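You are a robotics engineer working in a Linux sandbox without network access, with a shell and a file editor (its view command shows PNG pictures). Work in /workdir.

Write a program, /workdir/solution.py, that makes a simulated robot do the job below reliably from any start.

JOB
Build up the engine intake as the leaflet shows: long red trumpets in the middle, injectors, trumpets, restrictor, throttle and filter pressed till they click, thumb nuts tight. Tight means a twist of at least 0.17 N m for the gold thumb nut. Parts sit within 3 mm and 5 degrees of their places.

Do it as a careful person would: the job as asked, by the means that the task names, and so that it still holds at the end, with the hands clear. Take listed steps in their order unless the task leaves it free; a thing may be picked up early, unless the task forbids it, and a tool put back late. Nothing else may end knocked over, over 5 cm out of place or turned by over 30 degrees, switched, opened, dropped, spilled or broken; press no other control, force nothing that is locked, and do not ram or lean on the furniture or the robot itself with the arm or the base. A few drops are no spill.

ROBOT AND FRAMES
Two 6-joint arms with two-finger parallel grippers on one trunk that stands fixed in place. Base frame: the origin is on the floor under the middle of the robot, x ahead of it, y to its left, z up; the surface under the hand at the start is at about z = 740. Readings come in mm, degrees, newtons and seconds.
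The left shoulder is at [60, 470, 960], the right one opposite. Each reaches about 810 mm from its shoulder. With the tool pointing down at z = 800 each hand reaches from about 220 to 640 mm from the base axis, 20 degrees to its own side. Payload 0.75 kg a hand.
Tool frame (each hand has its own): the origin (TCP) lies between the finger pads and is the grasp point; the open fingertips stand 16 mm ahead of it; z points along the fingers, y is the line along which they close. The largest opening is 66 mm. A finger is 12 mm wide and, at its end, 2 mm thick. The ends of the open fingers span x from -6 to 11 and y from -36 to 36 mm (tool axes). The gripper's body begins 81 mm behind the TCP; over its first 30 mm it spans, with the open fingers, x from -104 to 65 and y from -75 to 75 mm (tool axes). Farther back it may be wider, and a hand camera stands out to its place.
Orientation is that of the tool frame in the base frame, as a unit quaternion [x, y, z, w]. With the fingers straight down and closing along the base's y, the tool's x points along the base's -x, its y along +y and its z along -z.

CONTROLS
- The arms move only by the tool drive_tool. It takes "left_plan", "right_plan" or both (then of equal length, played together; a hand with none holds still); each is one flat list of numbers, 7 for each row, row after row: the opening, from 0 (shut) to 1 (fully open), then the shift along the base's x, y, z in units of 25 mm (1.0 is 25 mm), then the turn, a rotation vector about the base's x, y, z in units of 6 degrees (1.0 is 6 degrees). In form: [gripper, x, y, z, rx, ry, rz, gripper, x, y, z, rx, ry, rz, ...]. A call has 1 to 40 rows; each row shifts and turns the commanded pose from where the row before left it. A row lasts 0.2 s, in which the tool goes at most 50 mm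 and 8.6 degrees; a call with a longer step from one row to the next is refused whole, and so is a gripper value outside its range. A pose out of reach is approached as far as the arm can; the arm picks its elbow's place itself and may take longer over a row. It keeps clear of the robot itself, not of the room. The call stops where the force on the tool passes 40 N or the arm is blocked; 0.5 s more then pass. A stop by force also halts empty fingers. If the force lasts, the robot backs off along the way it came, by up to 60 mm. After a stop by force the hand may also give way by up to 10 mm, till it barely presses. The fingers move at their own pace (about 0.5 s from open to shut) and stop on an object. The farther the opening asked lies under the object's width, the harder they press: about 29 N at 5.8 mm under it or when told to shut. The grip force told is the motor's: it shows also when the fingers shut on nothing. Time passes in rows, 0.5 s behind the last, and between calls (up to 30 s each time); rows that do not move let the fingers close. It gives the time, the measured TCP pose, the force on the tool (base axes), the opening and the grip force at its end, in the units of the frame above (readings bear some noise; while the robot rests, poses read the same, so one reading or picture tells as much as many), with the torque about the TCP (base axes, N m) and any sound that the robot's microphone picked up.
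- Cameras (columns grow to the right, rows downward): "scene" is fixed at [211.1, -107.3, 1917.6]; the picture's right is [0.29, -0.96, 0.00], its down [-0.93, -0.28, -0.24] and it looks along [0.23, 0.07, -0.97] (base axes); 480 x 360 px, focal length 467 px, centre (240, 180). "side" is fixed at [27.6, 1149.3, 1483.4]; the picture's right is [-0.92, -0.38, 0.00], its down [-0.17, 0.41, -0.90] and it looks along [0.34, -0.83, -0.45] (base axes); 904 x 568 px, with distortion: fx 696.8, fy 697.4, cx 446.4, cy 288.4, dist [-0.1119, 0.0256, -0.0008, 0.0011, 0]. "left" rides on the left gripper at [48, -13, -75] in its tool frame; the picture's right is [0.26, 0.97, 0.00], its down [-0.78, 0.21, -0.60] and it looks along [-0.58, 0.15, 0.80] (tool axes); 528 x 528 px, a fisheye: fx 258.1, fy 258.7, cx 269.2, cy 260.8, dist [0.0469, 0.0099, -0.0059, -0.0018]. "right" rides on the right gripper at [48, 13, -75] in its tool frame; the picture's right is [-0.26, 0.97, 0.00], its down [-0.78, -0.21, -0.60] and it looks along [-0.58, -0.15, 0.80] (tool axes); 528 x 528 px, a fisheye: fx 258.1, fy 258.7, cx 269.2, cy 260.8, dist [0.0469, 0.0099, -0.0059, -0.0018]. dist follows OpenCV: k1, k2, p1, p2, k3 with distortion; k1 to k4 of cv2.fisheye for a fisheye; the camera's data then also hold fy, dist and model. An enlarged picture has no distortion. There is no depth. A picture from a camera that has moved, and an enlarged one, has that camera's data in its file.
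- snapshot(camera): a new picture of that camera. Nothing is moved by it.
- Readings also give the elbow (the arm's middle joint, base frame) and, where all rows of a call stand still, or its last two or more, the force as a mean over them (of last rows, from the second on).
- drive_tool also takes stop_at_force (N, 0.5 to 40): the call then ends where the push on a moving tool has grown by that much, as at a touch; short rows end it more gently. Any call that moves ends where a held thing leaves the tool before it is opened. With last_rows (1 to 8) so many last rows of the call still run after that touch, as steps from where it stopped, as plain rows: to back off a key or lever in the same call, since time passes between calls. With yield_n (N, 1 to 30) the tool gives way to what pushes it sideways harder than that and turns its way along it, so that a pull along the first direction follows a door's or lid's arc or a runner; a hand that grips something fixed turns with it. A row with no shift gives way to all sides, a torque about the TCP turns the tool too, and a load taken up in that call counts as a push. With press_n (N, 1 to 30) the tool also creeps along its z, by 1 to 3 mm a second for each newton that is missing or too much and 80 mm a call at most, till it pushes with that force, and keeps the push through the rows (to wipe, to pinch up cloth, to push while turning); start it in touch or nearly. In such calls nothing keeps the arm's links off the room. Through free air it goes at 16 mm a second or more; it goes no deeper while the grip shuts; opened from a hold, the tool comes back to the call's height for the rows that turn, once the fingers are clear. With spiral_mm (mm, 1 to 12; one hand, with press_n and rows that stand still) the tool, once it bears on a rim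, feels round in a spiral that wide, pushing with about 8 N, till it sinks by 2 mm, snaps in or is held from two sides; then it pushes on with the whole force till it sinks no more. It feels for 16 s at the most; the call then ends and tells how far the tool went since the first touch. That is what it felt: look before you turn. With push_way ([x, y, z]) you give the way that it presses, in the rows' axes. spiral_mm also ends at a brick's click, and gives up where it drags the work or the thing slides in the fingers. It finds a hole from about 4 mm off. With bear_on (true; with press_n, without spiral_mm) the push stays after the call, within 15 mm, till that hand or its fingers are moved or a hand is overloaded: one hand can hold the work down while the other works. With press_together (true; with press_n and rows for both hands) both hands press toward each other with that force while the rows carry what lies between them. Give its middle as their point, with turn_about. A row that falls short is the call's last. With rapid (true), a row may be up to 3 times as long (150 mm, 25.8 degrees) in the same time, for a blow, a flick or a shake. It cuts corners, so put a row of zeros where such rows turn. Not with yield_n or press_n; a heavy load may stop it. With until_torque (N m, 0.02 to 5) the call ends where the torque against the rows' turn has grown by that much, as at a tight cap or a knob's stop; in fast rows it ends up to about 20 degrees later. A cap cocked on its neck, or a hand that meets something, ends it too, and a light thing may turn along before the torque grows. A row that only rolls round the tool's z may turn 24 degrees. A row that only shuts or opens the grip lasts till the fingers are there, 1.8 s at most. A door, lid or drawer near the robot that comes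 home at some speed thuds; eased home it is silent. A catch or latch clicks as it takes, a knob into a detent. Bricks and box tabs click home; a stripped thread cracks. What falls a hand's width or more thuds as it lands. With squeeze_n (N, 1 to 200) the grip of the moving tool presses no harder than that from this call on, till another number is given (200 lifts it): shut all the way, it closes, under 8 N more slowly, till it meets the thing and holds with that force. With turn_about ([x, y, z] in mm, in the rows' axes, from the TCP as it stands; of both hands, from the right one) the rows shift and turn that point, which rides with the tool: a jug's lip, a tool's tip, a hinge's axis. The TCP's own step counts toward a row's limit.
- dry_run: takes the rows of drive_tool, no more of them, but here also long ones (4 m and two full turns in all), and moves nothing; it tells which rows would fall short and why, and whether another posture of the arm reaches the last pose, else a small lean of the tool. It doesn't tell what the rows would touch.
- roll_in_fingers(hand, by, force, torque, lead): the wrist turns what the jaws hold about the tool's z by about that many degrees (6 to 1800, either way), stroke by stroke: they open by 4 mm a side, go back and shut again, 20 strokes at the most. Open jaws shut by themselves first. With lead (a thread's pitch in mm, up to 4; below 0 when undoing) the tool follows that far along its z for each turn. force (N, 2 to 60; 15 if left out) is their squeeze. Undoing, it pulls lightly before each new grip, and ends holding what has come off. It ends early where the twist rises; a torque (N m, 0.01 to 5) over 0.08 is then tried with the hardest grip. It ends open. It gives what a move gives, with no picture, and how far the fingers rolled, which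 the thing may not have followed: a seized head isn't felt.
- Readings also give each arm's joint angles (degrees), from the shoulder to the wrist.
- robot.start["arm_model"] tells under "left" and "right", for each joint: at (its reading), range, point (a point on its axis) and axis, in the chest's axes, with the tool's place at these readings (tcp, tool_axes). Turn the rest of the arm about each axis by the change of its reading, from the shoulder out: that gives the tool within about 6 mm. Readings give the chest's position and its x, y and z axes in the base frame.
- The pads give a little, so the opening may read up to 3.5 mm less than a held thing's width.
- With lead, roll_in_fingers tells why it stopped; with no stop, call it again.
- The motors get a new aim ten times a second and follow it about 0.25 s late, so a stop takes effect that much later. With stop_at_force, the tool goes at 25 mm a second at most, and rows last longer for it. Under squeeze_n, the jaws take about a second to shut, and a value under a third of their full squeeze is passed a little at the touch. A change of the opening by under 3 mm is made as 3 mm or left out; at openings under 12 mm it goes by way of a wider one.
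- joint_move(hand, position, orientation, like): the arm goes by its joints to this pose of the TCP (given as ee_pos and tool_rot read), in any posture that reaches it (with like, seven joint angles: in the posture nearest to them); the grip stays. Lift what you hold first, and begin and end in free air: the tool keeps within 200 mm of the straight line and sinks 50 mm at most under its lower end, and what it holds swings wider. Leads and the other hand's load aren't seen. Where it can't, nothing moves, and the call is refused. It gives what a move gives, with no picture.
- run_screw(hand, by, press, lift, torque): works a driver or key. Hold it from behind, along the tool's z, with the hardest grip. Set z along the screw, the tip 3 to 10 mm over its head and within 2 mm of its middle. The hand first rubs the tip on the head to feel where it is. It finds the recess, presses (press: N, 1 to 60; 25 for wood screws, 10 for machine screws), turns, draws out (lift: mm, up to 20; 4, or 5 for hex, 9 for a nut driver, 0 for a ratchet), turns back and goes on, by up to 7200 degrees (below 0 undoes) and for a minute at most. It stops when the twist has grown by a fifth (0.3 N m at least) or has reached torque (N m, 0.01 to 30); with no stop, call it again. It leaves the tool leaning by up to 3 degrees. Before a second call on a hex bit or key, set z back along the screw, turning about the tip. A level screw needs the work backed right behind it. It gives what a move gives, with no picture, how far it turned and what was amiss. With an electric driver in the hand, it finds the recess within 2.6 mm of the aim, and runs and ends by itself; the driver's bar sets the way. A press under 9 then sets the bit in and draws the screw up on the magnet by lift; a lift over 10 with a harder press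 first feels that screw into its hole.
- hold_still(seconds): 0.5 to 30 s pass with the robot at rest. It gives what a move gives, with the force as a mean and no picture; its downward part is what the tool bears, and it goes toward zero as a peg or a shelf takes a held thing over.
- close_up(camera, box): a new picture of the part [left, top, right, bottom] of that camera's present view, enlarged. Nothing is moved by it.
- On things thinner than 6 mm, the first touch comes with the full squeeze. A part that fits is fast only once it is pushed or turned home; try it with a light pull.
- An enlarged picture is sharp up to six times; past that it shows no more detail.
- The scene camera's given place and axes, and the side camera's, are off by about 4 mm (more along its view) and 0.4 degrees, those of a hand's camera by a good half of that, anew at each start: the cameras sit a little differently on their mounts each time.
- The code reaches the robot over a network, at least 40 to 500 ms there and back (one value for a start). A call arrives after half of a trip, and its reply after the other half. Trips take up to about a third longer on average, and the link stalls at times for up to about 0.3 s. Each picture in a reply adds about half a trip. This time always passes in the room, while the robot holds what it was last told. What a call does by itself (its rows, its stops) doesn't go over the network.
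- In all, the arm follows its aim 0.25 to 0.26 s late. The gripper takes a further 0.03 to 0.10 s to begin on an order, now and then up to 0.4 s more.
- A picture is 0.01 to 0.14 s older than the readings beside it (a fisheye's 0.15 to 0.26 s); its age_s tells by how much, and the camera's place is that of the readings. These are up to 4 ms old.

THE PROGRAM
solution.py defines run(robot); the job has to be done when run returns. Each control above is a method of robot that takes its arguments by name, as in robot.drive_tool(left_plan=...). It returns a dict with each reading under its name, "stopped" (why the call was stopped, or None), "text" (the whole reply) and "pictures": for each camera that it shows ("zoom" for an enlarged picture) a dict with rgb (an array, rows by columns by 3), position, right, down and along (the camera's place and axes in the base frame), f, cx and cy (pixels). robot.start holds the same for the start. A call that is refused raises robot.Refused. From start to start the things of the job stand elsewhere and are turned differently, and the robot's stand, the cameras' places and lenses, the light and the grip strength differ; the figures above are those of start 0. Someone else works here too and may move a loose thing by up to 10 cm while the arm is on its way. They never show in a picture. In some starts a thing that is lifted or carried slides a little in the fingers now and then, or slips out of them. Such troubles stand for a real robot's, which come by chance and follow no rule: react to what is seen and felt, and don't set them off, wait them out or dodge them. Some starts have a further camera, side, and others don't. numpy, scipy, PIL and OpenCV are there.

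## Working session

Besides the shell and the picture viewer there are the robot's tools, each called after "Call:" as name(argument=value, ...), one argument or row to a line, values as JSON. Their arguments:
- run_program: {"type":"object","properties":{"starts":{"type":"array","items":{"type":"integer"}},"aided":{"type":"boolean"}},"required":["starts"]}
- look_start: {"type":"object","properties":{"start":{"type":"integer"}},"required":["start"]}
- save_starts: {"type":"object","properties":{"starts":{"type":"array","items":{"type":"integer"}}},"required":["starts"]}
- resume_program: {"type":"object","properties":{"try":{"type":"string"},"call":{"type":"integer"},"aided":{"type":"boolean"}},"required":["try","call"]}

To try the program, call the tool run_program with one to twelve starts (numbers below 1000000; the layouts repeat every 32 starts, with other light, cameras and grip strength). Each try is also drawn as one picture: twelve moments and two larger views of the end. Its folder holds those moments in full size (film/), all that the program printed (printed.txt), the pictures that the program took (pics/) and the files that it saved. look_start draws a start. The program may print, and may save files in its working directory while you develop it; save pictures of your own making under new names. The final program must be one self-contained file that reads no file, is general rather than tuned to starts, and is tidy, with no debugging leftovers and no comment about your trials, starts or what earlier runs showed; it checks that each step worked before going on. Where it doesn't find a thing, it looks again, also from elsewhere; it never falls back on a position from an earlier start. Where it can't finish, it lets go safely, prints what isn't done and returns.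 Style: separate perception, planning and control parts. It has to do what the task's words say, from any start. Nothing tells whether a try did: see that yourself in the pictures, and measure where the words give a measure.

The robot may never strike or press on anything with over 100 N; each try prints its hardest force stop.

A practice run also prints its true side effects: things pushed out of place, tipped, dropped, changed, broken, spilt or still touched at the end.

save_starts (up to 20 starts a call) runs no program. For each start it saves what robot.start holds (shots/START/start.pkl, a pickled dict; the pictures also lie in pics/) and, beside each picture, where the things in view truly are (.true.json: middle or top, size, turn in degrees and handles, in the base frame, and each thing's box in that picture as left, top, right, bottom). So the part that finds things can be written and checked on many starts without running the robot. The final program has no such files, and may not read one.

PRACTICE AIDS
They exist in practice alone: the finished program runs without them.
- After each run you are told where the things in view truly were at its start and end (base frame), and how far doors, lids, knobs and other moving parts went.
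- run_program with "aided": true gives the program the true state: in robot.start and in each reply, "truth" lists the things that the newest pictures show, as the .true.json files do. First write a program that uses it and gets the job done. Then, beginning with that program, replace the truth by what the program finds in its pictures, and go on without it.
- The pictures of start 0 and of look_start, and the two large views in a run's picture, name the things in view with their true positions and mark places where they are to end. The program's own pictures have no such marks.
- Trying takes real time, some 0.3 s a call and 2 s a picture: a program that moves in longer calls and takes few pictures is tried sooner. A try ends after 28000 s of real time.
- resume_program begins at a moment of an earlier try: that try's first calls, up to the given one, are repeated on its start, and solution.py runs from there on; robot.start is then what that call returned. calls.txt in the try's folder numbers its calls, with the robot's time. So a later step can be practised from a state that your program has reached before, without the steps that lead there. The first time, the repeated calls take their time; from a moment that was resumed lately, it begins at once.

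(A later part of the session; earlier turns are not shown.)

Call:
run_program(
  starts=[2],
  aided=true,
)

```text
start 2: the program ran to its end; ended at 6 s after 9 calls; force stops 0; side effects: none; picture: runs/003_start2/film.png
truly, at the start (base frame, mm): rail pillar middle [548.0, 244.0, 763.0], turned -109.0 degrees; rail pillar middle [625.0, 224.0, 763.0], turned -82.0 degrees; fuel rail middle [299.0, 17.0, 749.0], turned -90.0 degrees; plenum cover middle [581.0, 394.0, 778.0], turned -27.0 degrees; fuel injector middle [400.0, 47.0, 773.0], turned -106.0 degrees; fuel injector middle [385.0, -6.0, 773.0], turned -106.0 degrees; fuel injector middle [370.0, -58.0, 773.0], turned -106.0 degrees; fuel injector middle [354.0, -111.0, 773.0], turned -106.0 degrees; gold thumb nut middle [353.0, 122.0, 746.0], turned -79.0 degrees; gold thumb nut middle [388.0, 260.0, 746.0], turned -105.0 degrees; short intake trumpet middle [415.0, -224.0, 758.0], turned -77.0 degrees; long intake trumpet middle [315.0, -188.0, 765.0], turned -110.0 degrees; long intake trumpet middle [494.0, -200.0, 765.0], turned -87.0 degrees; short intake trumpet middle [471.0, -389.0, 758.0], turned -56.0 degrees; gold thumb nut middle [569.0, 183.0, 746.0], turned -126.0 degrees; gold thumb nut middle [375.0, 184.0, 746.0], turned -68.0 degrees
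truly, at the end (base frame, mm): rail pillar middle [548.0, 244.0, 763.0], turned -109.0 degrees; rail pillar middle [625.0, 224.0, 763.0], turned -82.0 degrees; fuel rail middle [299.0, 17.0, 749.0], turned -90.0 degrees; plenum cover middle [581.0, 394.0, 778.0], turned -27.0 degrees; fuel injector middle [400.0, 47.0, 773.0], turned -106.0 degrees; fuel injector middle [385.0, -6.0, 773.0], turned -106.0 degrees; fuel injector middle [370.0, -58.0, 773.0], turned -106.0 degrees; fuel injector middle [354.0, -111.0, 773.0], turned -106.0 degrees; gold thumb nut middle [353.0, 122.0, 746.0], turned -79.0 degrees; gold thumb nut middle [388.0, 260.0, 746.0], turned -105.0 degrees; short intake trumpet middle [415.0, -224.0, 758.0], turned -77.0 degrees; long intake trumpet middle [315.0, -188.0, 765.0], turned -110.0 degrees; long intake trumpet middle [494.0, -200.0, 765.0], turned -87.0 degrees; short intake trumpet middle [471.0, -389.0, 758.0], turned -56.0 degrees; gold thumb nut middle [569.0, 183.0, 746.0], turned -126.0 degrees; gold thumb nut middle [375.0, 184.0, 746.0], turned -68.0 degrees
[{'name': 'rail pillar', 'centre': [548.0, 244.0, 763.0], 'size': [18.0, 18.0, 46.0], 'yaw': -109.0, 'tilt': 0, 'foot_top_z': [740.0, 786.0]}, {'name': 'rail pillar', 'centre': [625.0, 224.0, 763.0], 'size': [18.0, 18.0, 46.0], 'yaw': -82.0, 'tilt': 0, 'foot_top_z': [740.0, 786.0]}, {'name': 'fuel rail', 'centre': [299.0, 17.0, 749.0], 'size': [276.0, 22.0, 18.0], 'yaw': -90.0, 'tilt': 0, 'foot_top_z': [740.0, 758.0]}, {'name': 'plenum cover', 'centre': [581.0, 394.0, 778.0], 'size': [290.0, 82.0, 76.0], 'yaw': -27.0, 'tilt': 0, 'foot_top_z': [740.0, 816.0]}, {'name': 'fuel injector', 'centre': [400.0, 47.0, 773.0], 'size': [16.0, 24.0, 53.0], 'yaw': -106.0, 'tilt': 0, 'foot_top_z':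 [747.0, 800.0]}, {'name': 'fuel injector', 'centre': [385.0, -6.0, 773.0], 'size': [16.0, 24.0, 53.0], 'yaw': -106.0, 'tilt': 0, 'foot_top_z': [747.0, 800.0]}, {'name': 'fuel injector', 'centre': [370.0, -58.0, 773.0], 'size': [16.0, 24.0, 53.0], 'yaw': -106.0, 'tilt': 0, 'foot_top_z': [747.0, 800.0]}, {'name': 'fuel injector', 'centre': [354.0, -111.0, 773.0], 'size': [16.0, 24.0, 53.0], 'yaw': -106.0, 'tilt': 0, 'foot_top_z': [747.0, 800.0]}, {'name': 'gold thumb nut', 'centre': [353.0, 122.0, 746.0], 'size': [23.0, 23.0, 13.0], 'yaw': -79.0, 'tilt': 0, 'foot_top_z': [740.0, 753.0]}, {'name': 'gold thumb nut', 'centre': [388.0, 260.0, 746.0], 'size': [23.0, 23.0, 13.0], 'yaw': -105.0, 'tilt': 0, 'foot_top_z': [740.0, 753.0]}, {'name': 'short intake trumpet', 'centre': [415.0, -224.0, 758.0], 'size': [52.0, 52.0, 36.0], 'yaw': -77.0, 'tilt': 0, 'foot_top_z': [740.0, 776.0]}, {'name': 'long intake trumpet', 'centre': [315.0, -188.0, 765.0], 'size': [52.0, 52.0, 50.0], 'yaw': -110.0, 'tilt': 0, 'foot_top_z': [740.0, 790.0]}, {'name': 'long intake trumpet', 'centre': [494.0, -200.0, 765.0], 'size': [52.0, 52.0, 50.0], 'yaw': -87.0, 'tilt': 0, 'foot_top_z': [740.0, 790.0]}, {'name': 'short intake trumpet', 'centre': [471.0, -389.0, 758.0], 'size': [52.0, 52.0, 36.0], 'yaw': -56.0, 'tilt': 0, 'foot_top_z': [740.0, 776.0]}, {'name': 'gold thumb nut', 'centre': [569.0, 183.0, 746.0], 'size': [23.0, 23.0, 13.0], 'yaw': -126.0, 'tilt': 0, 'foot_top_z': [740.0, 753.0]}, {'name': 'gold thumb nut', 'centre': [375.0, 184.0, 746.0], 'size': [23.0, 23.0, 13.0], 'yaw': -68.0, 'tilt': 0, 'foot_top_z': [740.0, 753.0]}]
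6.00 times; it has an f, cx and cy of its own
dict_keys(['stopped', 'text', '6.00 times; it has an f, cx and cy of its own', 'truth', 'pictures'])
```

```bash
cd /workdir; python3 -c "
from PIL import Image
W=Image.new('RGB',(480+360*2,360+270*2))
for i in range(9):
    W.paste(Image.open(f'runs/003_start2/pics/00{i+1}_zoom.png'),(360*(i%3),270*(i//3)))
W=W.resize((1800,1350),Image.LANCZOS)
W.save('tmp/m.png')
"
```

```text
Traceback (most recent call last):
  File "<string>", line 5, in <module>
    W.paste(Image.open(f'runs/003_start2/pics/00{i+1}_zoom.png'),(360*(i%3),270*(i//3)))
            ~~~~~~~~~~^^^^^^^^^^^^^^^^^^^^^^^^^^^^^^^^^^^^^^^^^^
FileNotFoundError: [Errno 2] No such file or directory: 'runs/003_start2/pics/009_zoom.png'
```

View /workdir/tmp/m.png

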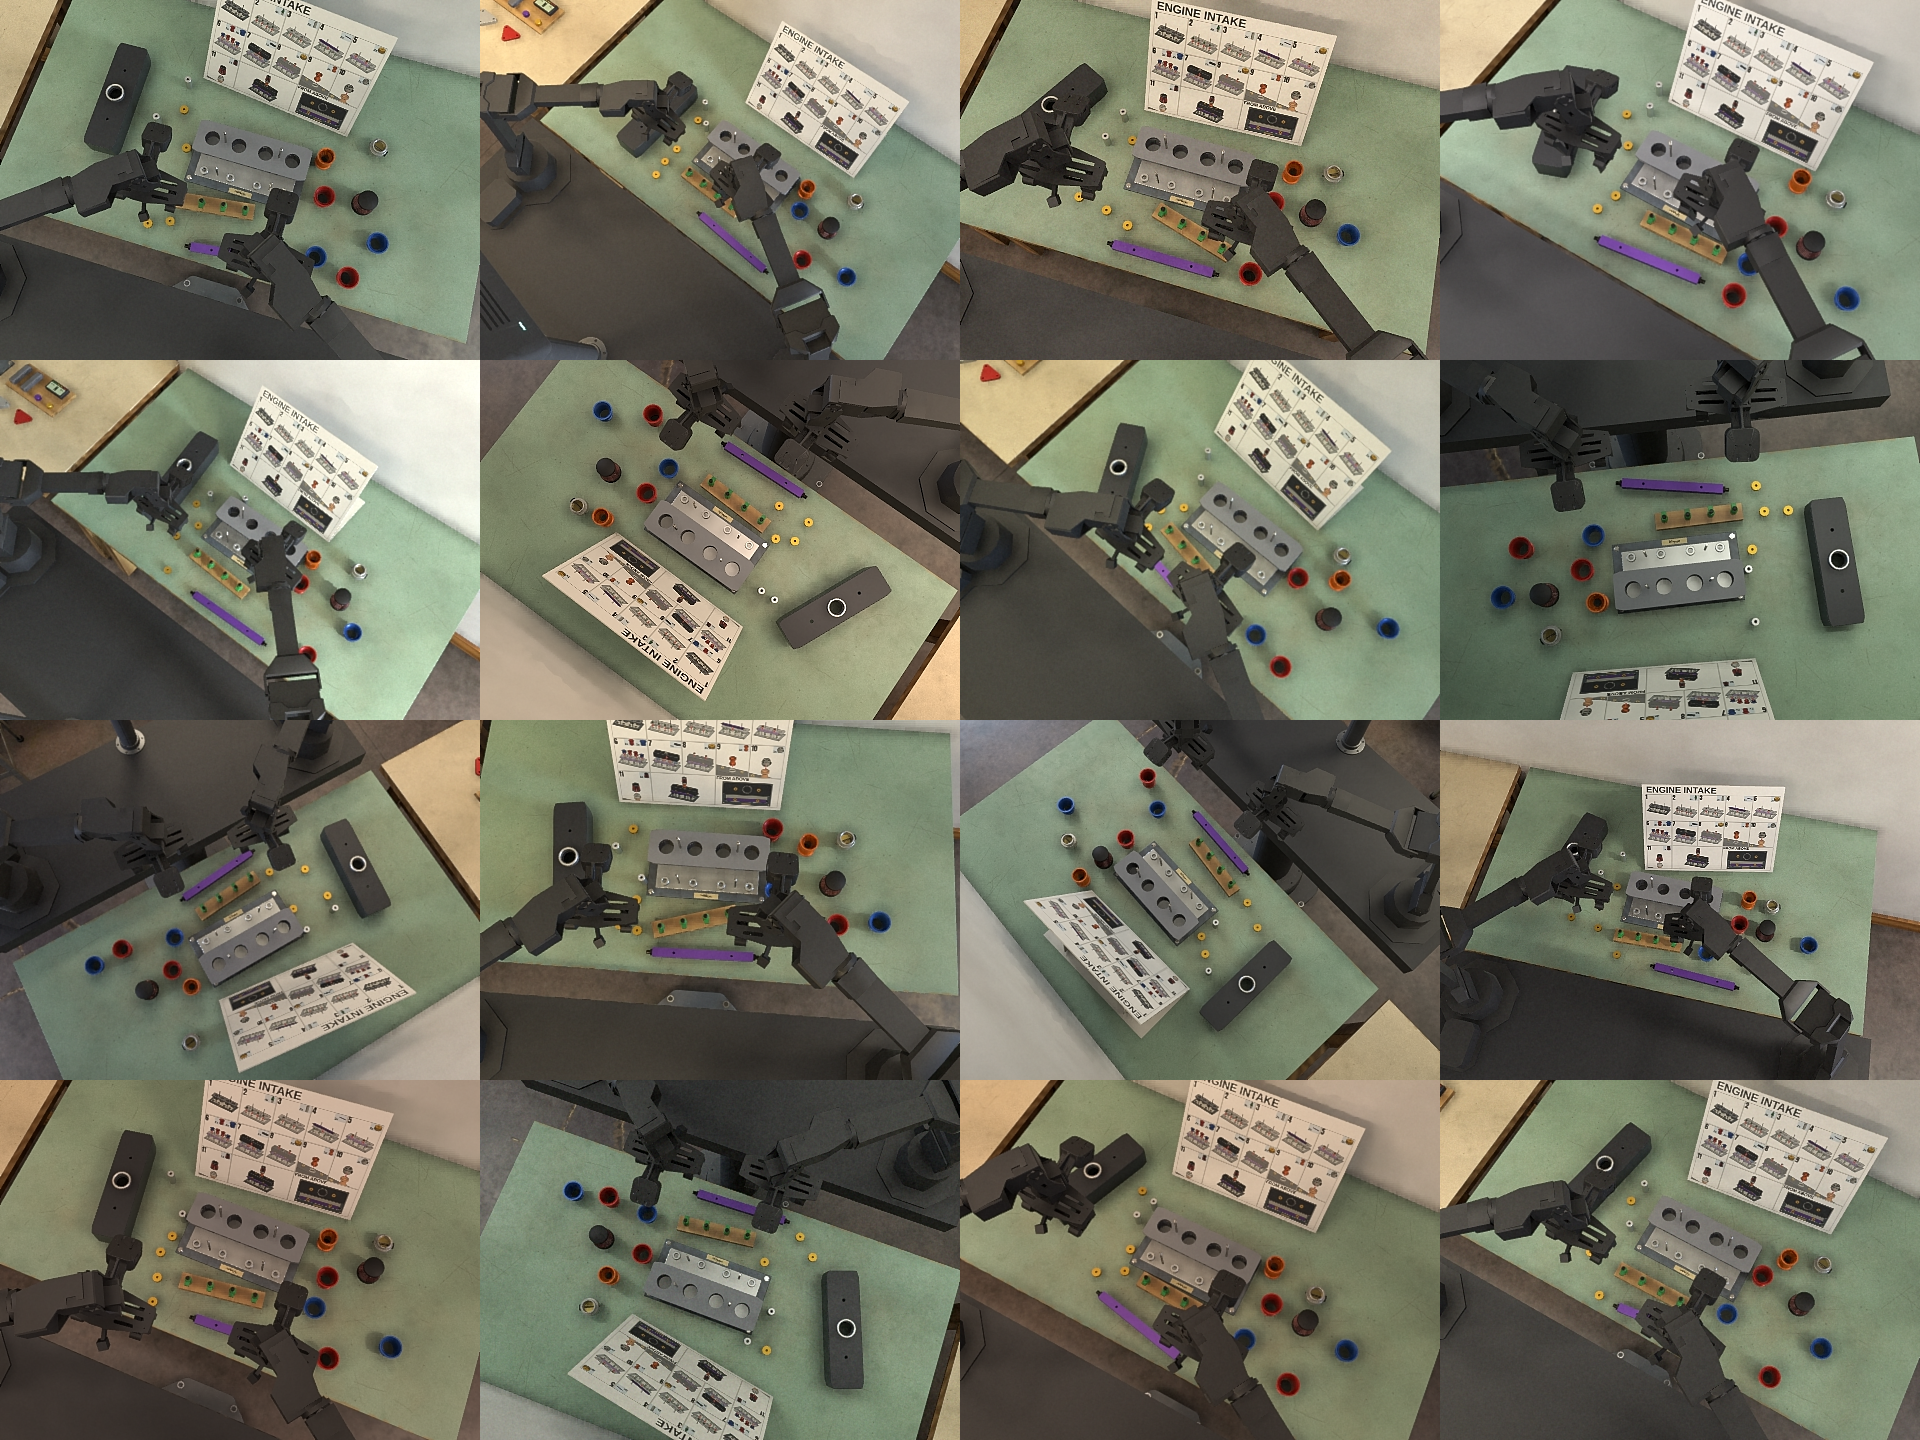

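```bash
cd /workdir; ls runs/003_start2/pics runs/003_start2 pics; python3 -c "
from PIL import Image
import glob
fs=sorted(glob.glob('runs/003_start2/pics/*zoom.png'))
W=Image.new('RGB',(480+360*2,360+270*2))
for f in fs:
    i=int(f.split('/')[-1][:3])-1
    W.paste(Image.open(f),(360*(i%3),270*(i//3)))
W=W.resize((1600,1200),Image.LANCZOS)
W.save('tmp/m2.png')
"
```

```text
pics:

runs/003_start2:
calls.txt
film
film.png
pics
printed.txt
solution.py

runs/003_start2/pics:
000_left.json
000_left.png
000_right.json
000_right.png
000_scene.json
000_scene.png
000_side.json
000_side.png
001_zoom.json
001_zoom.png
002_zoom.json
002_zoom.png
003_zoom.json
003_zoom.png
004_zoom.json
004_zoom.png
005_zoom.json
005_zoom.png
006_zoom.json
006_zoom.png
007_zoom.json
007_zoom.png
008_zoom.json
008_zoom.png
010_zoom.json
010_zoom.png
```

View /workdir/tmp/m2.png

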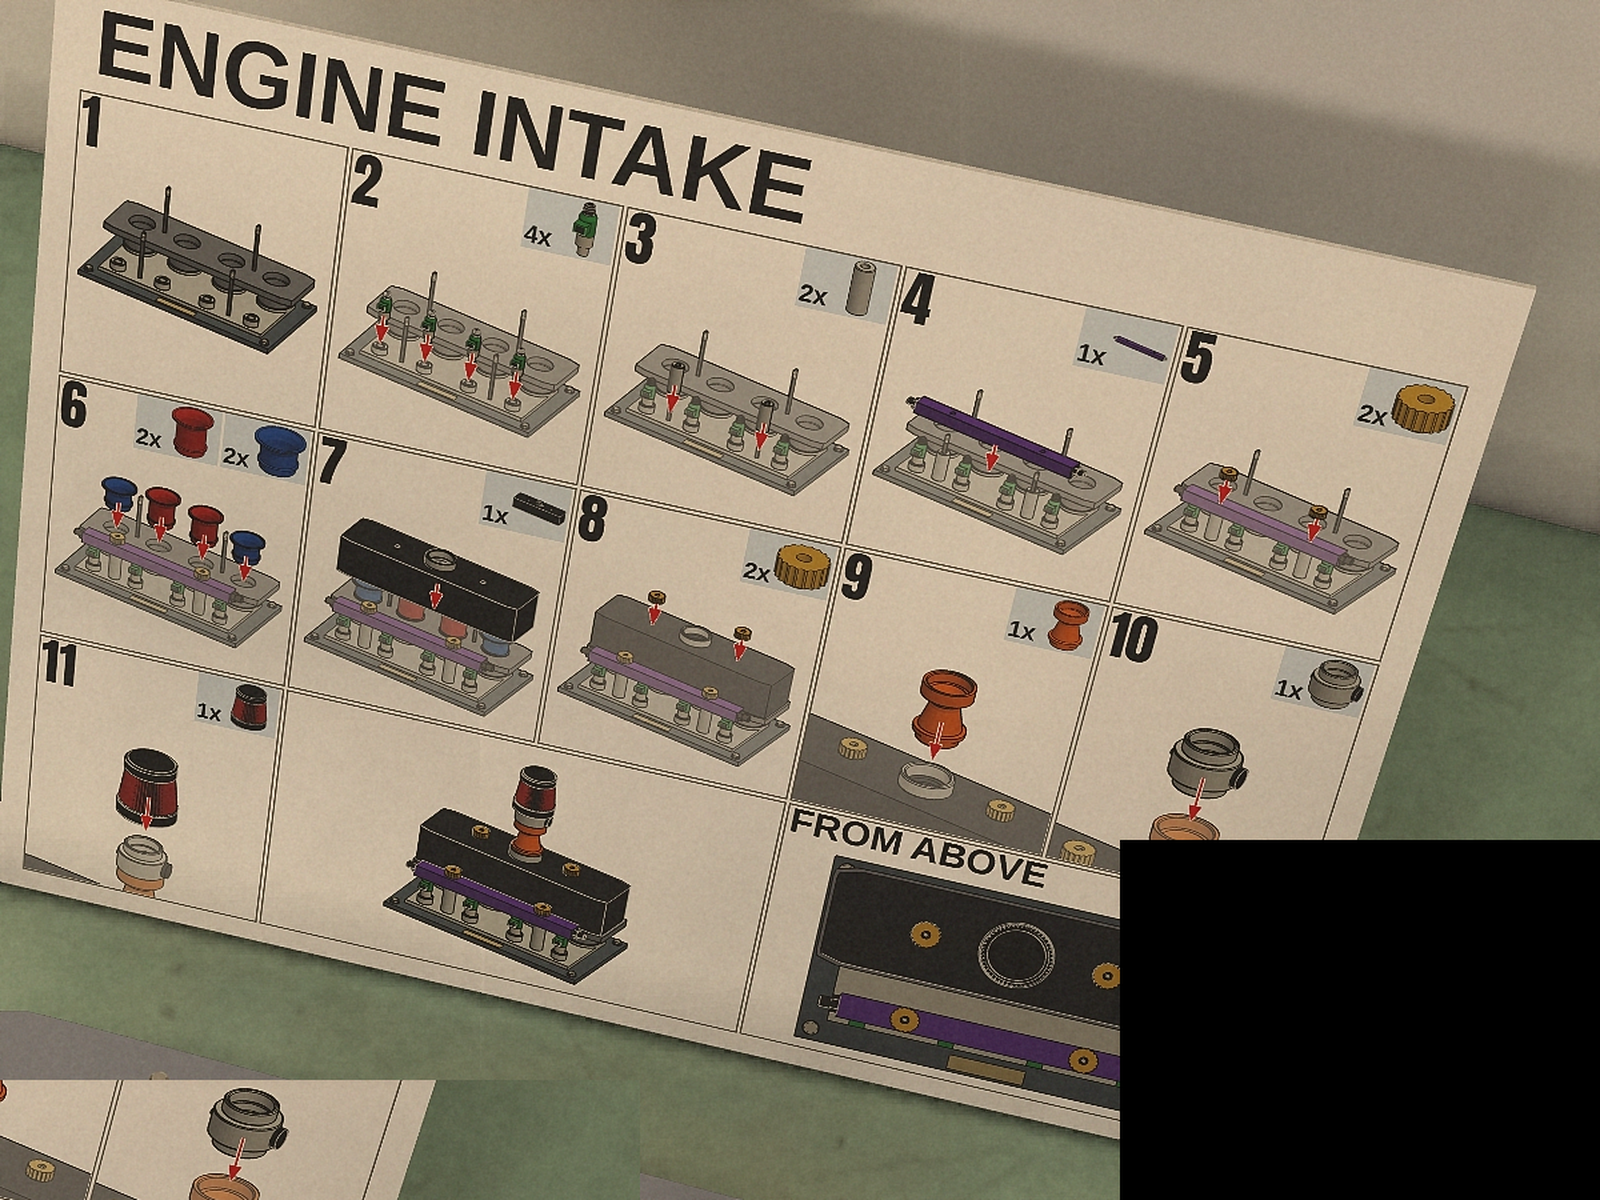

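```bash
cd /workdir; mkdir -p dev
cat > dev/cam.py <<'E'
import numpy as np, cv2, json, pickle
class Cam:
    def __init__(s,p):
        s.p=np.array(p['position'],float); s.R=np.array([p['right'],p['down'],p['along']],float).T
        u,_,vt=np.linalg.svd(s.R); s.R=u@vt
        s.f=p['f']; s.fy=p.get('fy',p['f']); s.cx=p['cx']; s.cy=p['cy']; s.model=p.get('model'); s.dist=np.array(p.get('dist',[0,0,0,0,0]),float)
        s.rgb=p.get('rgb')
    def projc(s,X):
        X=np.asarray(X,float)
        if s.model=='fisheye':
            r=np.hypot(X[...,0],X[...,1])+1e-12; th=np.arctan2(r,X[...,2]); k=s.dist
            d=th*(1+k[0]*th**2+k[1]*th**4+k[2]*th**6+k[3]*th**8)
            x=X[...,0]/r*d;y=X[...,1]/r*d
        else:
            x=X[...,0]/X[...,2];y=X[...,1]/X[...,2]
            if s.model=='radial':
                k1,k2,p1,p2,k3=s.dist; r2=x*x+y*y; g=1+k1*r2+k2*r2**2+k3*r2**3
                x,y=x*g+2*p1*x*y+p2*(r2+2*x*x), y*g+p1*(r2+2*y*y)+2*p2*x*y
        return np.stack([s.f*x+s.cx,s.fy*y+s.cy],-1)
    def proj(s,X): return s.projc((np.asarray(X,float)-s.p)@s.R)
    def rayc(s,uv):
        uv=np.asarray(uv,float); x=(uv[...,0]-s.cx)/s.f; y=(uv[...,1]-s.cy)/s.fy
        if s.model=='fisheye':
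            d=np.hypot(x,y)+1e-12; th=d.copy(); k=s.dist
            for _ in range(12): th=d/(1+k[0]*th**2+k[1]*th**4+k[2]*th**6+k[3]*th**8)
            return np.stack([x/d*np.sin(th),y/d*np.sin(th),np.cos(th)],-1)
        if s.model=='radial':
            k1,k2,p1,p2,k3=s.dist; x0,y0=x,y
            for _ in range(15):
                r2=x*x+y*y; g=1+k1*r2+k2*r2**2+k3*r2**3
                x,y=(x0-2*p1*x*y-p2*(r2+2*x*x))/g,(y0-p1*(r2+2*y*y)-2*p2*x*y)/g
        v=np.stack([x,y,np.ones_like(x)],-1); return v/np.linalg.norm(v,axis=-1,keepdims=True)
    def ray(s,uv): return s.rayc(uv)@s.R.T
    def onz(s,uv,z):
        r=s.ray(uv); return s.p+r*((z-s.p[2])/r[...,2])[...,None]
def load(path):
    p=json.load(open(path[:-4]+'.json')); p['rgb']=cv2.imread(path)[...,::-1].copy(); return Cam(p)
def tri(cams,uvs):
    A=np.zeros((3,3));b=np.zeros(3)
    for c,uv in zip(cams,uvs):
        r=c.ray(uv);M=np.eye(3)-np.outer(r,r);A+=M;b+=M@c.p
    return np.linalg.solve(A,b)
E
python3 - <<'E'
import sys; sys.path.insert(0,'dev')
from cam import *
from scipy.optimize import least_squares
from scipy.spatial.transform import Rotation as Ro
np.set_printoptions(precision=1,suppress=True,linewidth=200)
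for i in range(16):
    s=pickle.load(open(f'shots/{i}/start.pkl','rb'))
    t=json.load(open(f'shots/{i}/pics/000_scene.true.json'))['things']
    inj=np.array([x['centre'] for x in t if x['name']=='fuel injector'])
    print(i,s['arm_model']['left']['point'][1],s['chest position'],s['pictures']['scene']['position'],s['pictures']['scene']['f'],s['pictures']['left']['f'],s['pictures']['left']['cx'],s['pictures']['left']['cy'],'z',set(x['foot_top_z'][0] for x in t), s['left_ee_pos'],s['right_ee_pos'])
    for x in t:
        if x['name'] in('plenum cover','fuel rail'): print('    ',x['name'],x['centre'],x['yaw'],end='')
    print('   inj',inj.mean(0))
E
```

```text
0 [60.0, 470.0, 0.0] [-0.0, -0.0, 960.0] [ 211.1 -107.3 1917.6] 467.0 258.1 269.2 260.8 z {747.0, 740.0} [334.3, 110.9, 1008.1] [259.9, -126.3, 1078.7]
     fuel rail [296.0, -78.0, 749.0] -83.0     plenum cover [596.0, 344.0, 778.0] 1.0   inj [393.   20.5 773. ]
1 [60.0, 470.0, 0.0] [-0.1, 0.0, 959.9] [ -28.4 -275.9 2162.3] 494.5 258.1 269.2 260.8 z {747.0, 740.0} [305.5, 178.7, 1068.2] [275.7, -83.6, 1069.1]
     fuel rail [265.0, -92.0, 749.0] -93.0     plenum cover [439.0, 337.0, 778.0] -3.0   inj [345.5  52.5 773. ]
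2 [60.0, 470.0, 0.0] [-0.1, -0.1, 960.1] [  94.4 -126.3 1907. ] 494.5 258.1 269.2 260.8 z {747.0, 740.0} [313.1, 164.4, 1108.3] [322.9, -141.0, 1009.6]
     fuel rail [299.0, 17.0, 749.0] -90.0     plenum cover [581.0, 394.0, 778.0] -27.0   inj [377.2 -32.  773. ]
3 [60.0, 470.0, 0.0] [0.0, 0.0, 960.0] [  38.6 -196.2 1848.5] 494.5 258.1 269.2 260.8 z {747.0, 740.0} [318.1, 152.8, 1042.8] [334.6, -109.5, 1008.2]
     fuel rail [270.0, 10.0, 749.0] -83.0     plenum cover [474.0, 373.0, 778.0] 19.0   inj [352.  -34.5 773. ]
4 [60.0, 470.0, 0.0] [0.0, 0.1, 959.9] [  14.9 -369.3 2158.4] 494.5 258.1 269.2 260.8 z {747.0, 740.0} [332.0, 120.2, 1008.9] [376.1, -179.2, 1008.9]
     fuel rail [288.0, -112.0, 749.0] -88.0     plenum cover [585.0, 292.0, 778.0] 6.0   inj [377.8  -5.5 773. ]
5 [60.0, 470.0, 0.0] [-0.0, -0.1, 960.0] [ 600.6  114.8 1912.5] 439.9 258.1 269.2 260.8 z {747.0, 740.0} [270.5, 102.1, 1067.0] [336.5, -104.5, 1008.5]
     fuel rail [285.0, 34.0, 749.0] -88.0     plenum cover [483.0, 386.0, 778.0] -24.0   inj [401.5  25.5 773. ]
6 [60.0, 470.0, 0.0] [0.0, 0.0, 959.9] [ 181.8 -149.2 1891.1] 435.9 258.1 269.2 260.8 z {747.0, 740.0} [266.8, 112.0, 1067.9] [279.5, -68.9, 1047.2]
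     fuel rail [306.0, 42.0, 749.0] -97.0     plenum cover [440.0, 389.0, 778.0] 30.0   inj [393.   89.5 773. ]
7 [60.0, 470.0, 0.0] [-0.2, -0.1, 960.1] [ 633.9   50.2 1894.6] 486.9 258.1 269.2 260.8 z {747.0, 740.0} [306.7, 176.0, 1116.2] [335.8, -106.0, 1028.9]
     fuel rail [314.0, 75.0, 749.0] -100.0     plenum cover [542.0, 426.0, 778.0] 0.0   inj [392.5 129.5 773. ]
8 [60.0, 470.0, 0.0] [0.1, -0.0, 960.0] [ 597.3  -72.7 1885.2] 389.2 258.1 269.2 260.8 z {747.0, 740.0} [323.0, 142.7, 1008.4] [276.6, -82.1, 1086.0]
     fuel rail [267.0, 36.0, 749.0] -84.0     plenum cover [456.0, 395.0, 778.0] -7.0   inj [335.   30.2 773. ]
9 [60.0, 470.0, 0.0] [0.1, -0.1, 959.9] [ 197.7  -92.9 1896.2] 470.1 258.1 269.2 260.8 z {747.0, 740.0} [326.8, 133.5, 1009.0] [313.8, -163.1, 1084.4]
     fuel rail [303.0, -39.0, 749.0] -89.0     plenum cover [508.0, 300.0, 778.0] 8.0   inj [378.5 -14.5 773. ]
10 [60.0, 470.0, 0.0] [-0.1, 0.2, 960.0] [ 724.7  361.  2169.7] 494.5 258.1 269.2 260.8 z {747.0, 740.0} [271.0, 100.3, 1075.3] [312.2, -165.2, 1104.7]
     fuel rail [291.0, -44.0, 749.0] -93.0     plenum cover [535.0, 332.0, 778.0] 2.0   inj [354.8   2.8 773. ]
11 [60.0, 470.0, 0.0] [-0.0, -0.1, 960.0] [-100.3 -135.2 2205. ] 494.5 258.1 269.2 260.8 z {747.0, 740.0} [301.3, 185.2, 1108.9] [270.9, -99.2, 1076.8]
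     fuel rail [264.0, -100.0, 749.0] -92.0     plenum cover [574.0, 360.0, 778.0] -14.0   inj [341.5  63.5 773. ]
12 [60.0, 470.0, 0.0] [0.1, -0.0, 960.0] [ 216.2 -117.9 1916.2] 487.5 258.1 269.2 260.8 z {747.0, 740.0} [262.2, 121.1, 1083.4] [320.4, -147.7, 1008.9]
     fuel rail [362.0, -73.0, 749.0] -87.0     plenum cover [595.0, 346.0, 778.0] 9.0   inj [438.8  16.5 773. ]
13 [60.0, 470.0, 0.0] [0.1, 0.1, 960.0] [ 632.   138.4 1909.2] 445.9 258.1 269.2 260.8 z {747.0, 740.0} [322.4, 144.5, 1039.5] [345.1, -72.2, 1031.1]
     fuel rail [291.0, 75.0, 749.0] -88.0     plenum cover [510.0, 424.0, 778.0] 20.0   inj [373.5  35.5 773. ]
14 [60.0, 470.0, 0.0] [-0.1, -0.1, 960.0] [ 155.6 -146.3 1877.3] 471.6 258.1 269.2 260.8 z {747.0, 740.0} [372.1, 257.1, 1078.9] [278.2, -76.1, 1058.5]
     fuel rail [311.0, 110.0, 749.0] -101.0     plenum cover [601.0, 408.0, 778.0] -19.0   inj [408.   60.5 773. ]
15 [60.0, 470.0, 0.0] [-0.1, -0.2, 960.0] [ 177.7 -165.  1922.7] 460.1 258.1 269.2 260.8 z {747.0, 740.0} [330.1, 124.8, 1055.0] [259.2, -127.6, 1078.6]
     fuel rail [299.0, -53.0, 749.0] -83.0     plenum cover [593.0, 287.0, 778.0] -11.0   inj [368.5  17.5 773. ]
```

```bash
cd /workdir; cat > solution.py <<'E'
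import numpy as np, pickle, time
def run(robot):
    s=robot.start
    t=time.time()
    pl=np.array(s['left_ee_pos']); pr=np.array(s['right_ee_pos'])
    dl=(np.array([250,560,1080])-pl)/25/12; dr=(np.array([230,-600,1080])-pr)/25/12
    r=robot.drive_tool(left_plan=[1,*dl,0,0,0]*12,right_plan=[1,*dr,0,0,0]*12)
    print(time.time()-t, r['text'], list(r.keys()), list(r['pictures'].keys()))
    t=time.time()
    d=(np.array([500,0,800])-np.array(r['left_ee_pos']))/25
    r=robot.dry_run(left_plan=[1,*d,0,0,0])
    print(time.time()-t, r)
    t=time.time()
    r=robot.hold_still(seconds=0.5)
    print(time.time()-t, r['text'])
    out=[]
    def z(cam,box):
        t=time.time()
        r=robot.close_up(camera=cam,box=box); out.append((cam,r['pictures']['zoom'],r.get('truth')))
        print(time.time()-t,[ (x['name'],x['centre'],x['size'],x['yaw']) for x in r['truth'] if not any(k in x['name'] for k in('nut','fuel','trumpet','pillar'))])
    t=time.time()
    r=robot.snapshot(camera='scene'); out.append(('scene',r['pictures']['scene'],r.get('truth')));print(time.time()-t,r['text'])
    z('scene',[180,110,320,215]); z('scene',[180,115,260,175]);z('scene',[240,125,320,185]);z('scene',[180,150,260,210]);z('scene',[240,160,320,220])
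    z('scene',[305,130,400,225]); z('scene',[60,40,180,160]); z('scene',[175,230,300,290])
    z('side',[365,270,515,385]); z('side',[420,235,530,305]); z('side',[220,360,410,470]); z('side',[460,300,600,390])
    pickle.dump(out,open('zooms.pkl','wb'))
E
```

```text
(no output)
```

Call:
run_program(
  starts=[0],
  aided=true,
)

```text
start 0: the program ran to its end; ended at 12 s after 16 calls; force stops 0; side effects: none; picture: runs/004_start0/film.png
truly, at the start (base frame, mm): rail pillar middle [574.0, 230.0, 763.0], turned -113.0 degrees; rail pillar middle [697.0, 183.0, 763.0], turned -118.0 degrees; fuel rail middle [296.0, -78.0, 749.0], turned -83.0 degrees; plenum cover middle [596.0, 344.0, 778.0], turned 1.0 degrees; fuel injector middle [383.0, 102.0, 773.0], turned -83.0 degrees; fuel injector middle [390.0, 48.0, 773.0], turned -83.0 degrees; fuel injector middle [396.0, -7.0, 773.0], turned -83.0 degrees; fuel injector middle [403.0, -61.0, 773.0], turned -83.0 degrees; gold thumb nut middle [328.0, 114.0, 746.0], turned -94.0 degrees; gold thumb nut middle [306.0, 165.0, 746.0], turned -103.0 degrees; short intake trumpet middle [344.0, -258.0, 758.0], turned -93.0 degrees; long intake trumpet middle [317.0, -342.0, 765.0], turned -124.0 degrees; long intake trumpet middle [492.0, -240.0, 765.0], turned -101.0 degrees; short intake trumpet middle [420.0, -395.0, 758.0], turned -108.0 degrees; gold thumb nut middle [524.0, 135.0, 746.0], turned -76.0 degrees; gold thumb nut middle [624.0, 174.0, 746.0], turned -63.0 degrees
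truly, at the end (base frame, mm): rail pillar middle [574.0, 230.0, 763.0], turned -113.0 degrees; rail pillar middle [697.0, 183.0, 763.0], turned -118.0 degrees; fuel rail middle [296.0, -78.0, 749.0], turned -83.0 degrees; plenum cover middle [596.0, 344.0, 778.0], turned 1.0 degrees; fuel injector middle [383.0, 102.0, 773.0], turned -83.0 degrees; fuel injector middle [390.0, 48.0, 773.0], turned -83.0 degrees; fuel injector middle [396.0, -7.0, 773.0], turned -83.0 degrees; fuel injector middle [403.0, -61.0, 773.0], turned -83.0 degrees; gold thumb nut middle [328.0, 114.0, 746.0], turned -94.0 degrees; gold thumb nut middle [306.0, 165.0, 746.0], turned -103.0 degrees; short intake trumpet middle [344.0, -258.0, 758.0], turned -93.0 degrees; long intake trumpet middle [317.0, -342.0, 765.0], turned -124.0 degrees; long intake trumpet middle [492.0, -240.0, 765.0], turned -101.0 degrees; short intake trumpet middle [420.0, -395.0, 758.0], turned -108.0 degrees; gold thumb nut middle [524.0, 135.0, 746.0], turned -76.0 degrees; gold thumb nut middle [624.0, 174.0, 746.0], turned -63.0 degrees
 'tilt': 0, 'foot_top_z': [740.0, 790.0]}, {'name': 'long intake trumpet', 'centre': [492.0, -240.0, 765.0], 'size': [52.0, 52.0, 50.0], 'yaw': -101.0, 'tilt': 0, 'foot_top_z': [740.0, 790.0]}, {'name': 'short intake trumpet', 'centre': [420.0, -395.0, 758.0], 'size': [52.0, 52.0, 36.0], 'yaw': -108.0, 'tilt': 0, 'foot_top_z': [740.0, 776.0]}, {'name': 'gold thumb nut', 'centre': [524.0, 135.0, 746.0], 'size': [23.0, 23.0, 13.0], 'yaw': -76.0, 'tilt': 0, 'foot_top_z': [740.0, 753.0]}, {'name': 'gold thumb nut', 'centre': [624.0, 174.0, 746.0], 'size': [23.0, 23.0, 13.0], 'yaw': -63.0, 'tilt': 0, 'foot_top_z': [740.0, 753.0]}], 'pictures': {}}
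0.5514981746673584 clock: 4.8
left_ee_pos: [249.7, 558.2, 1083.5]
left_tool_rot: [0.002, 1.0, -0.003, -0.005]
left_force: [-4.2, -1.6, -5.1]
left_mean force: [-4.47, -2.5, -6.33]
left_moment: [0.2, -0.15, 0.03]
left_opening: 66.0
left_grip_force: 0.1
left_joint angles: [-24.9, -27.7, 0.0, 112.0, 0.0, 96.5, -25.2]
left_elbow: [-19.0, 433.0, 1253.0]
right_ee_pos: [227.8, -598.5, 1081.4]
right_tool_rot: [-0.002, 1.0, 0.008, -0.008]
right_force: [-4.1, 3.4, -4.1]
right_mean force: [-4.38, 4.0, -4.39]
right_moment: [0.21, 0.22, -0.01]
right_opening: 66.0
right_grip_force: 0.1
right_joint angles: [-37.5, -27.0, 0.0, 111.9, 0.1, 96.4, -37.7]
right_elbow: [-6.0, -418.9, 1254.1]
chest position: [-0.0, -0.0, 960.0]
chest axes: [[1.0, 0.0, 0.0], [0.0, 1.0, 0.0], [0.0, 0.0, 1.0]]
0.4756767749786377 taken
0.4501838684082031 [('plenum cover', [596.0, 344.0, 778.0], [290.0, 82.0, 76.0], 1.0)]
0.38655948638916016 [('plenum cover', [596.0, 344.0, 778.0], [290.0, 82.0, 76.0], 1.0)]
0.3887939453125 [('plenum cover', [596.0, 344.0, 778.0], [290.0, 82.0, 76.0], 1.0)]
0.38466835021972656 [('plenum cover', [596.0, 344.0, 778.0], [290.0, 82.0, 76.0], 1.0)]
0.39596986770629883 [('plenum cover', [596.0, 344.0, 778.0], [290.0, 82.0, 76.0], 1.0)]
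0.38887453079223633 [('plenum cover', [596.0, 344.0, 778.0], [290.0, 82.0, 76.0], 1.0)]
0.407393217086792 [('plenum cover', [596.0, 344.0, 778.0], [290.0, 82.0, 76.0], 1.0)]
0.39505982398986816 [('plenum cover', [596.0, 344.0, 778.0], [290.0, 82.0, 76.0], 1.0)]
1.0146064758300781 [('plenum cover', [596.0, 344.0, 778.0], [290.0, 82.0, 76.0], 1.0)]
0.8540668487548828 [('plenum cover', [596.0, 344.0, 778.0], [290.0, 82.0, 76.0], 1.0)]
0.8481893539428711 [('plenum cover', [596.0, 344.0, 778.0], [290.0, 82.0, 76.0], 1.0)]
0.8501341342926025 [('plenum cover', [596.0, 344.0, 778.0], [290.0, 82.0, 76.0], 1.0)]
```

```bash
cd /workdir; head -c 2200 runs/004_start0/printed.txt; echo; ls runs/004_start0 runs/004_start0/pics; cat runs/004_start0/calls.txt | head -5
```

```text
1.403398036956787 clock: 3.1
left_ee_pos: [249.5, 557.9, 1082.8]
left_tool_rot: [0.001, 1.0, -0.003, -0.006]
left_force: [-4.4, -1.6, -6.3]
left_moment: [0.19, -0.17, 0.07]
left_opening: 66.0
left_grip_force: 0.0
left_joint angles: [-24.8, -27.8, 0.0, 112.1, 0.0, 96.4, -25.0]
left_elbow: [-19.0, 433.0, 1253.0]
right_ee_pos: [227.4, -598.0, 1081.1]
right_tool_rot: [-0.001, 1.0, 0.008, -0.009]
right_force: [-4.5, 3.4, -5.1]
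right_moment: [0.24, 0.24, 0.01]
right_opening: 66.0
right_grip_force: 0.1
right_joint angles: [-37.5, -27.0, 0.0, 112.0, 0.1, 96.4, -37.7]
right_elbow: [-6.0, -418.9, 1254.1]
left joints allow a turn about the tool's z of: [150.0, -200.0]
right joints allow a turn about the tool's z of: [210.0, -130.0]
chest position: [-0.0, -0.0, 960.0]
chest axes: [[1.0, 0.0, 0.0], [0.0, 1.0, 0.0], [0.0, 0.0, 1.0]] ['stopped', 'text', 'clock', 'left_ee_pos', 'left_tool_rot', 'left_force', 'left_moment', 'left_opening', 'left_grip_force', 'left_joint angles', 'left_elbow', 'right_ee_pos', 'right_tool_rot', 'right_force', 'right_moment', 'right_opening', 'right_grip_force', 'right_joint angles', 'right_elbow', "left joints allow a turn about the tool's z of", "right joints allow a turn about the tool's z of", 'chest position', 'chest axes', 'truth', 'pictures'] []
0.19188690185546875 {'stopped': None, 'text': 'left hand would fall short: row 1 (row 1: joint 2 at its end (1 is at the shoulder); short by 46.0 mm and 0.0 degrees; no clear posture reaches the last pose from here; it does with the tool turned by [-21.0, -21.0, 0.0] degrees about the base axes)', 'left hand would fall short': 'row 1 (row 1: joint 2 at its end (1 is at the shoulder); short by 46.0 mm and 0.0 degrees; no clear posture reaches the last pose from here; it does with the tool turned by [-21.0, -21.0, 0.0] degrees about the base axes)', 'truth': [{'name': 'rail pillar', 'centre': [574.0, 230.0, 763.0], 'size': [18.0, 18.0, 46.0], 'yaw': -113.0, 'tilt': 0, 'foot_top_z': [740.0, 786.0]}, {'name': 'rail pillar', 'centre': [697.0, 183.0, 763.0], 'size': [18.0, 18.0, 46.0], 'yaw': -118.0, 'tilt': 0, 'foot_top_z': [740.0, 786.0]}, {'name': 'fuel rail', 'centre': [296.0, -78.0, 749.0], 'size': [2
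runs/004_start0:
calls.txt
film
film.png
pics
printed.txt
solution.py
zooms.pkl

runs/004_start0/pics:
000_left.json
000_left.png
000_right.json
000_right.png
000_scene.json
000_scene.png
000_side.json
000_side.png
004_scene.json
004_scene.png
005_zoom.json
005_zoom.png
006_zoom.json
006_zoom.png
007_zoom.json
007_zoom.png
008_zoom.json
008_zoom.png
009_zoom.json
009_zoom.png
010_zoom.json
010_zoom.png
011_zoom.json
011_zoom.png
012_zoom.json
012_zoom.png
013_zoom.json
013_zoom.png
014_zoom.json
014_zoom.png
016_zoom.json
016_zoom.png
017_zoom.json
017_zoom.png
1 3.1 s drive_tool
2 3.5 s dry_run
3 4.8 s hold_still
4 5.2 s snapshot
5 5.8 s close_up
```

```bash
cd /workdir; python3 - <<'E'
import pickle,numpy as np
from PIL import Image
o=pickle.load(open('runs/004_start0/zooms.pkl','rb'))
for i,(c,p,t) in enumerate(o): print(i,c,p['rgb'].shape,p['f'],p['cx'],p['cy'])
Image.fromarray(np.vstack([np.hstack([o[1][1]['rgb'],o[6][1]['rgb']]),np.hstack([o[7][1]['rgb'],o[8][1]['rgb']])])).resize((1440,1080),Image.LANCZOS).save('tmp/a.png')
Image.fromarray(np.vstack([o[10][1]['rgb'][:568,:904],o[11][1]['rgb'][:568,:904]])).save('tmp/b.png')
E
```

```text
0 scene (360, 480, 3) 467.0 240.0 180.0
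1 scene (360, 480, 3) 1601.3 205.7 240.0
2 scene (360, 480, 3) 2802.3 360.0 390.0
3 scene (360, 480, 3) 2802.3 0.0 330.0
4 scene (360, 480, 3) 2802.3 360.0 180.0
5 scene (360, 480, 3) 2802.3 0.0 120.0
6 scene (360, 480, 3) 1769.8 -186.3 189.5
7 scene (360, 480, 3) 1401.1 600.0 420.0
8 scene (360, 480, 3) 1793.4 249.6 -127.2
9 side (571, 904, 3) 3447.4 484.0 91.0
10 side (571, 904, 3) 5675.8 218.6 435.3
11 side (571, 904, 3) 3234.0 1073.3 -311.4
12 side (571, 904, 3) 4381.9 -77.2 -72.8
```

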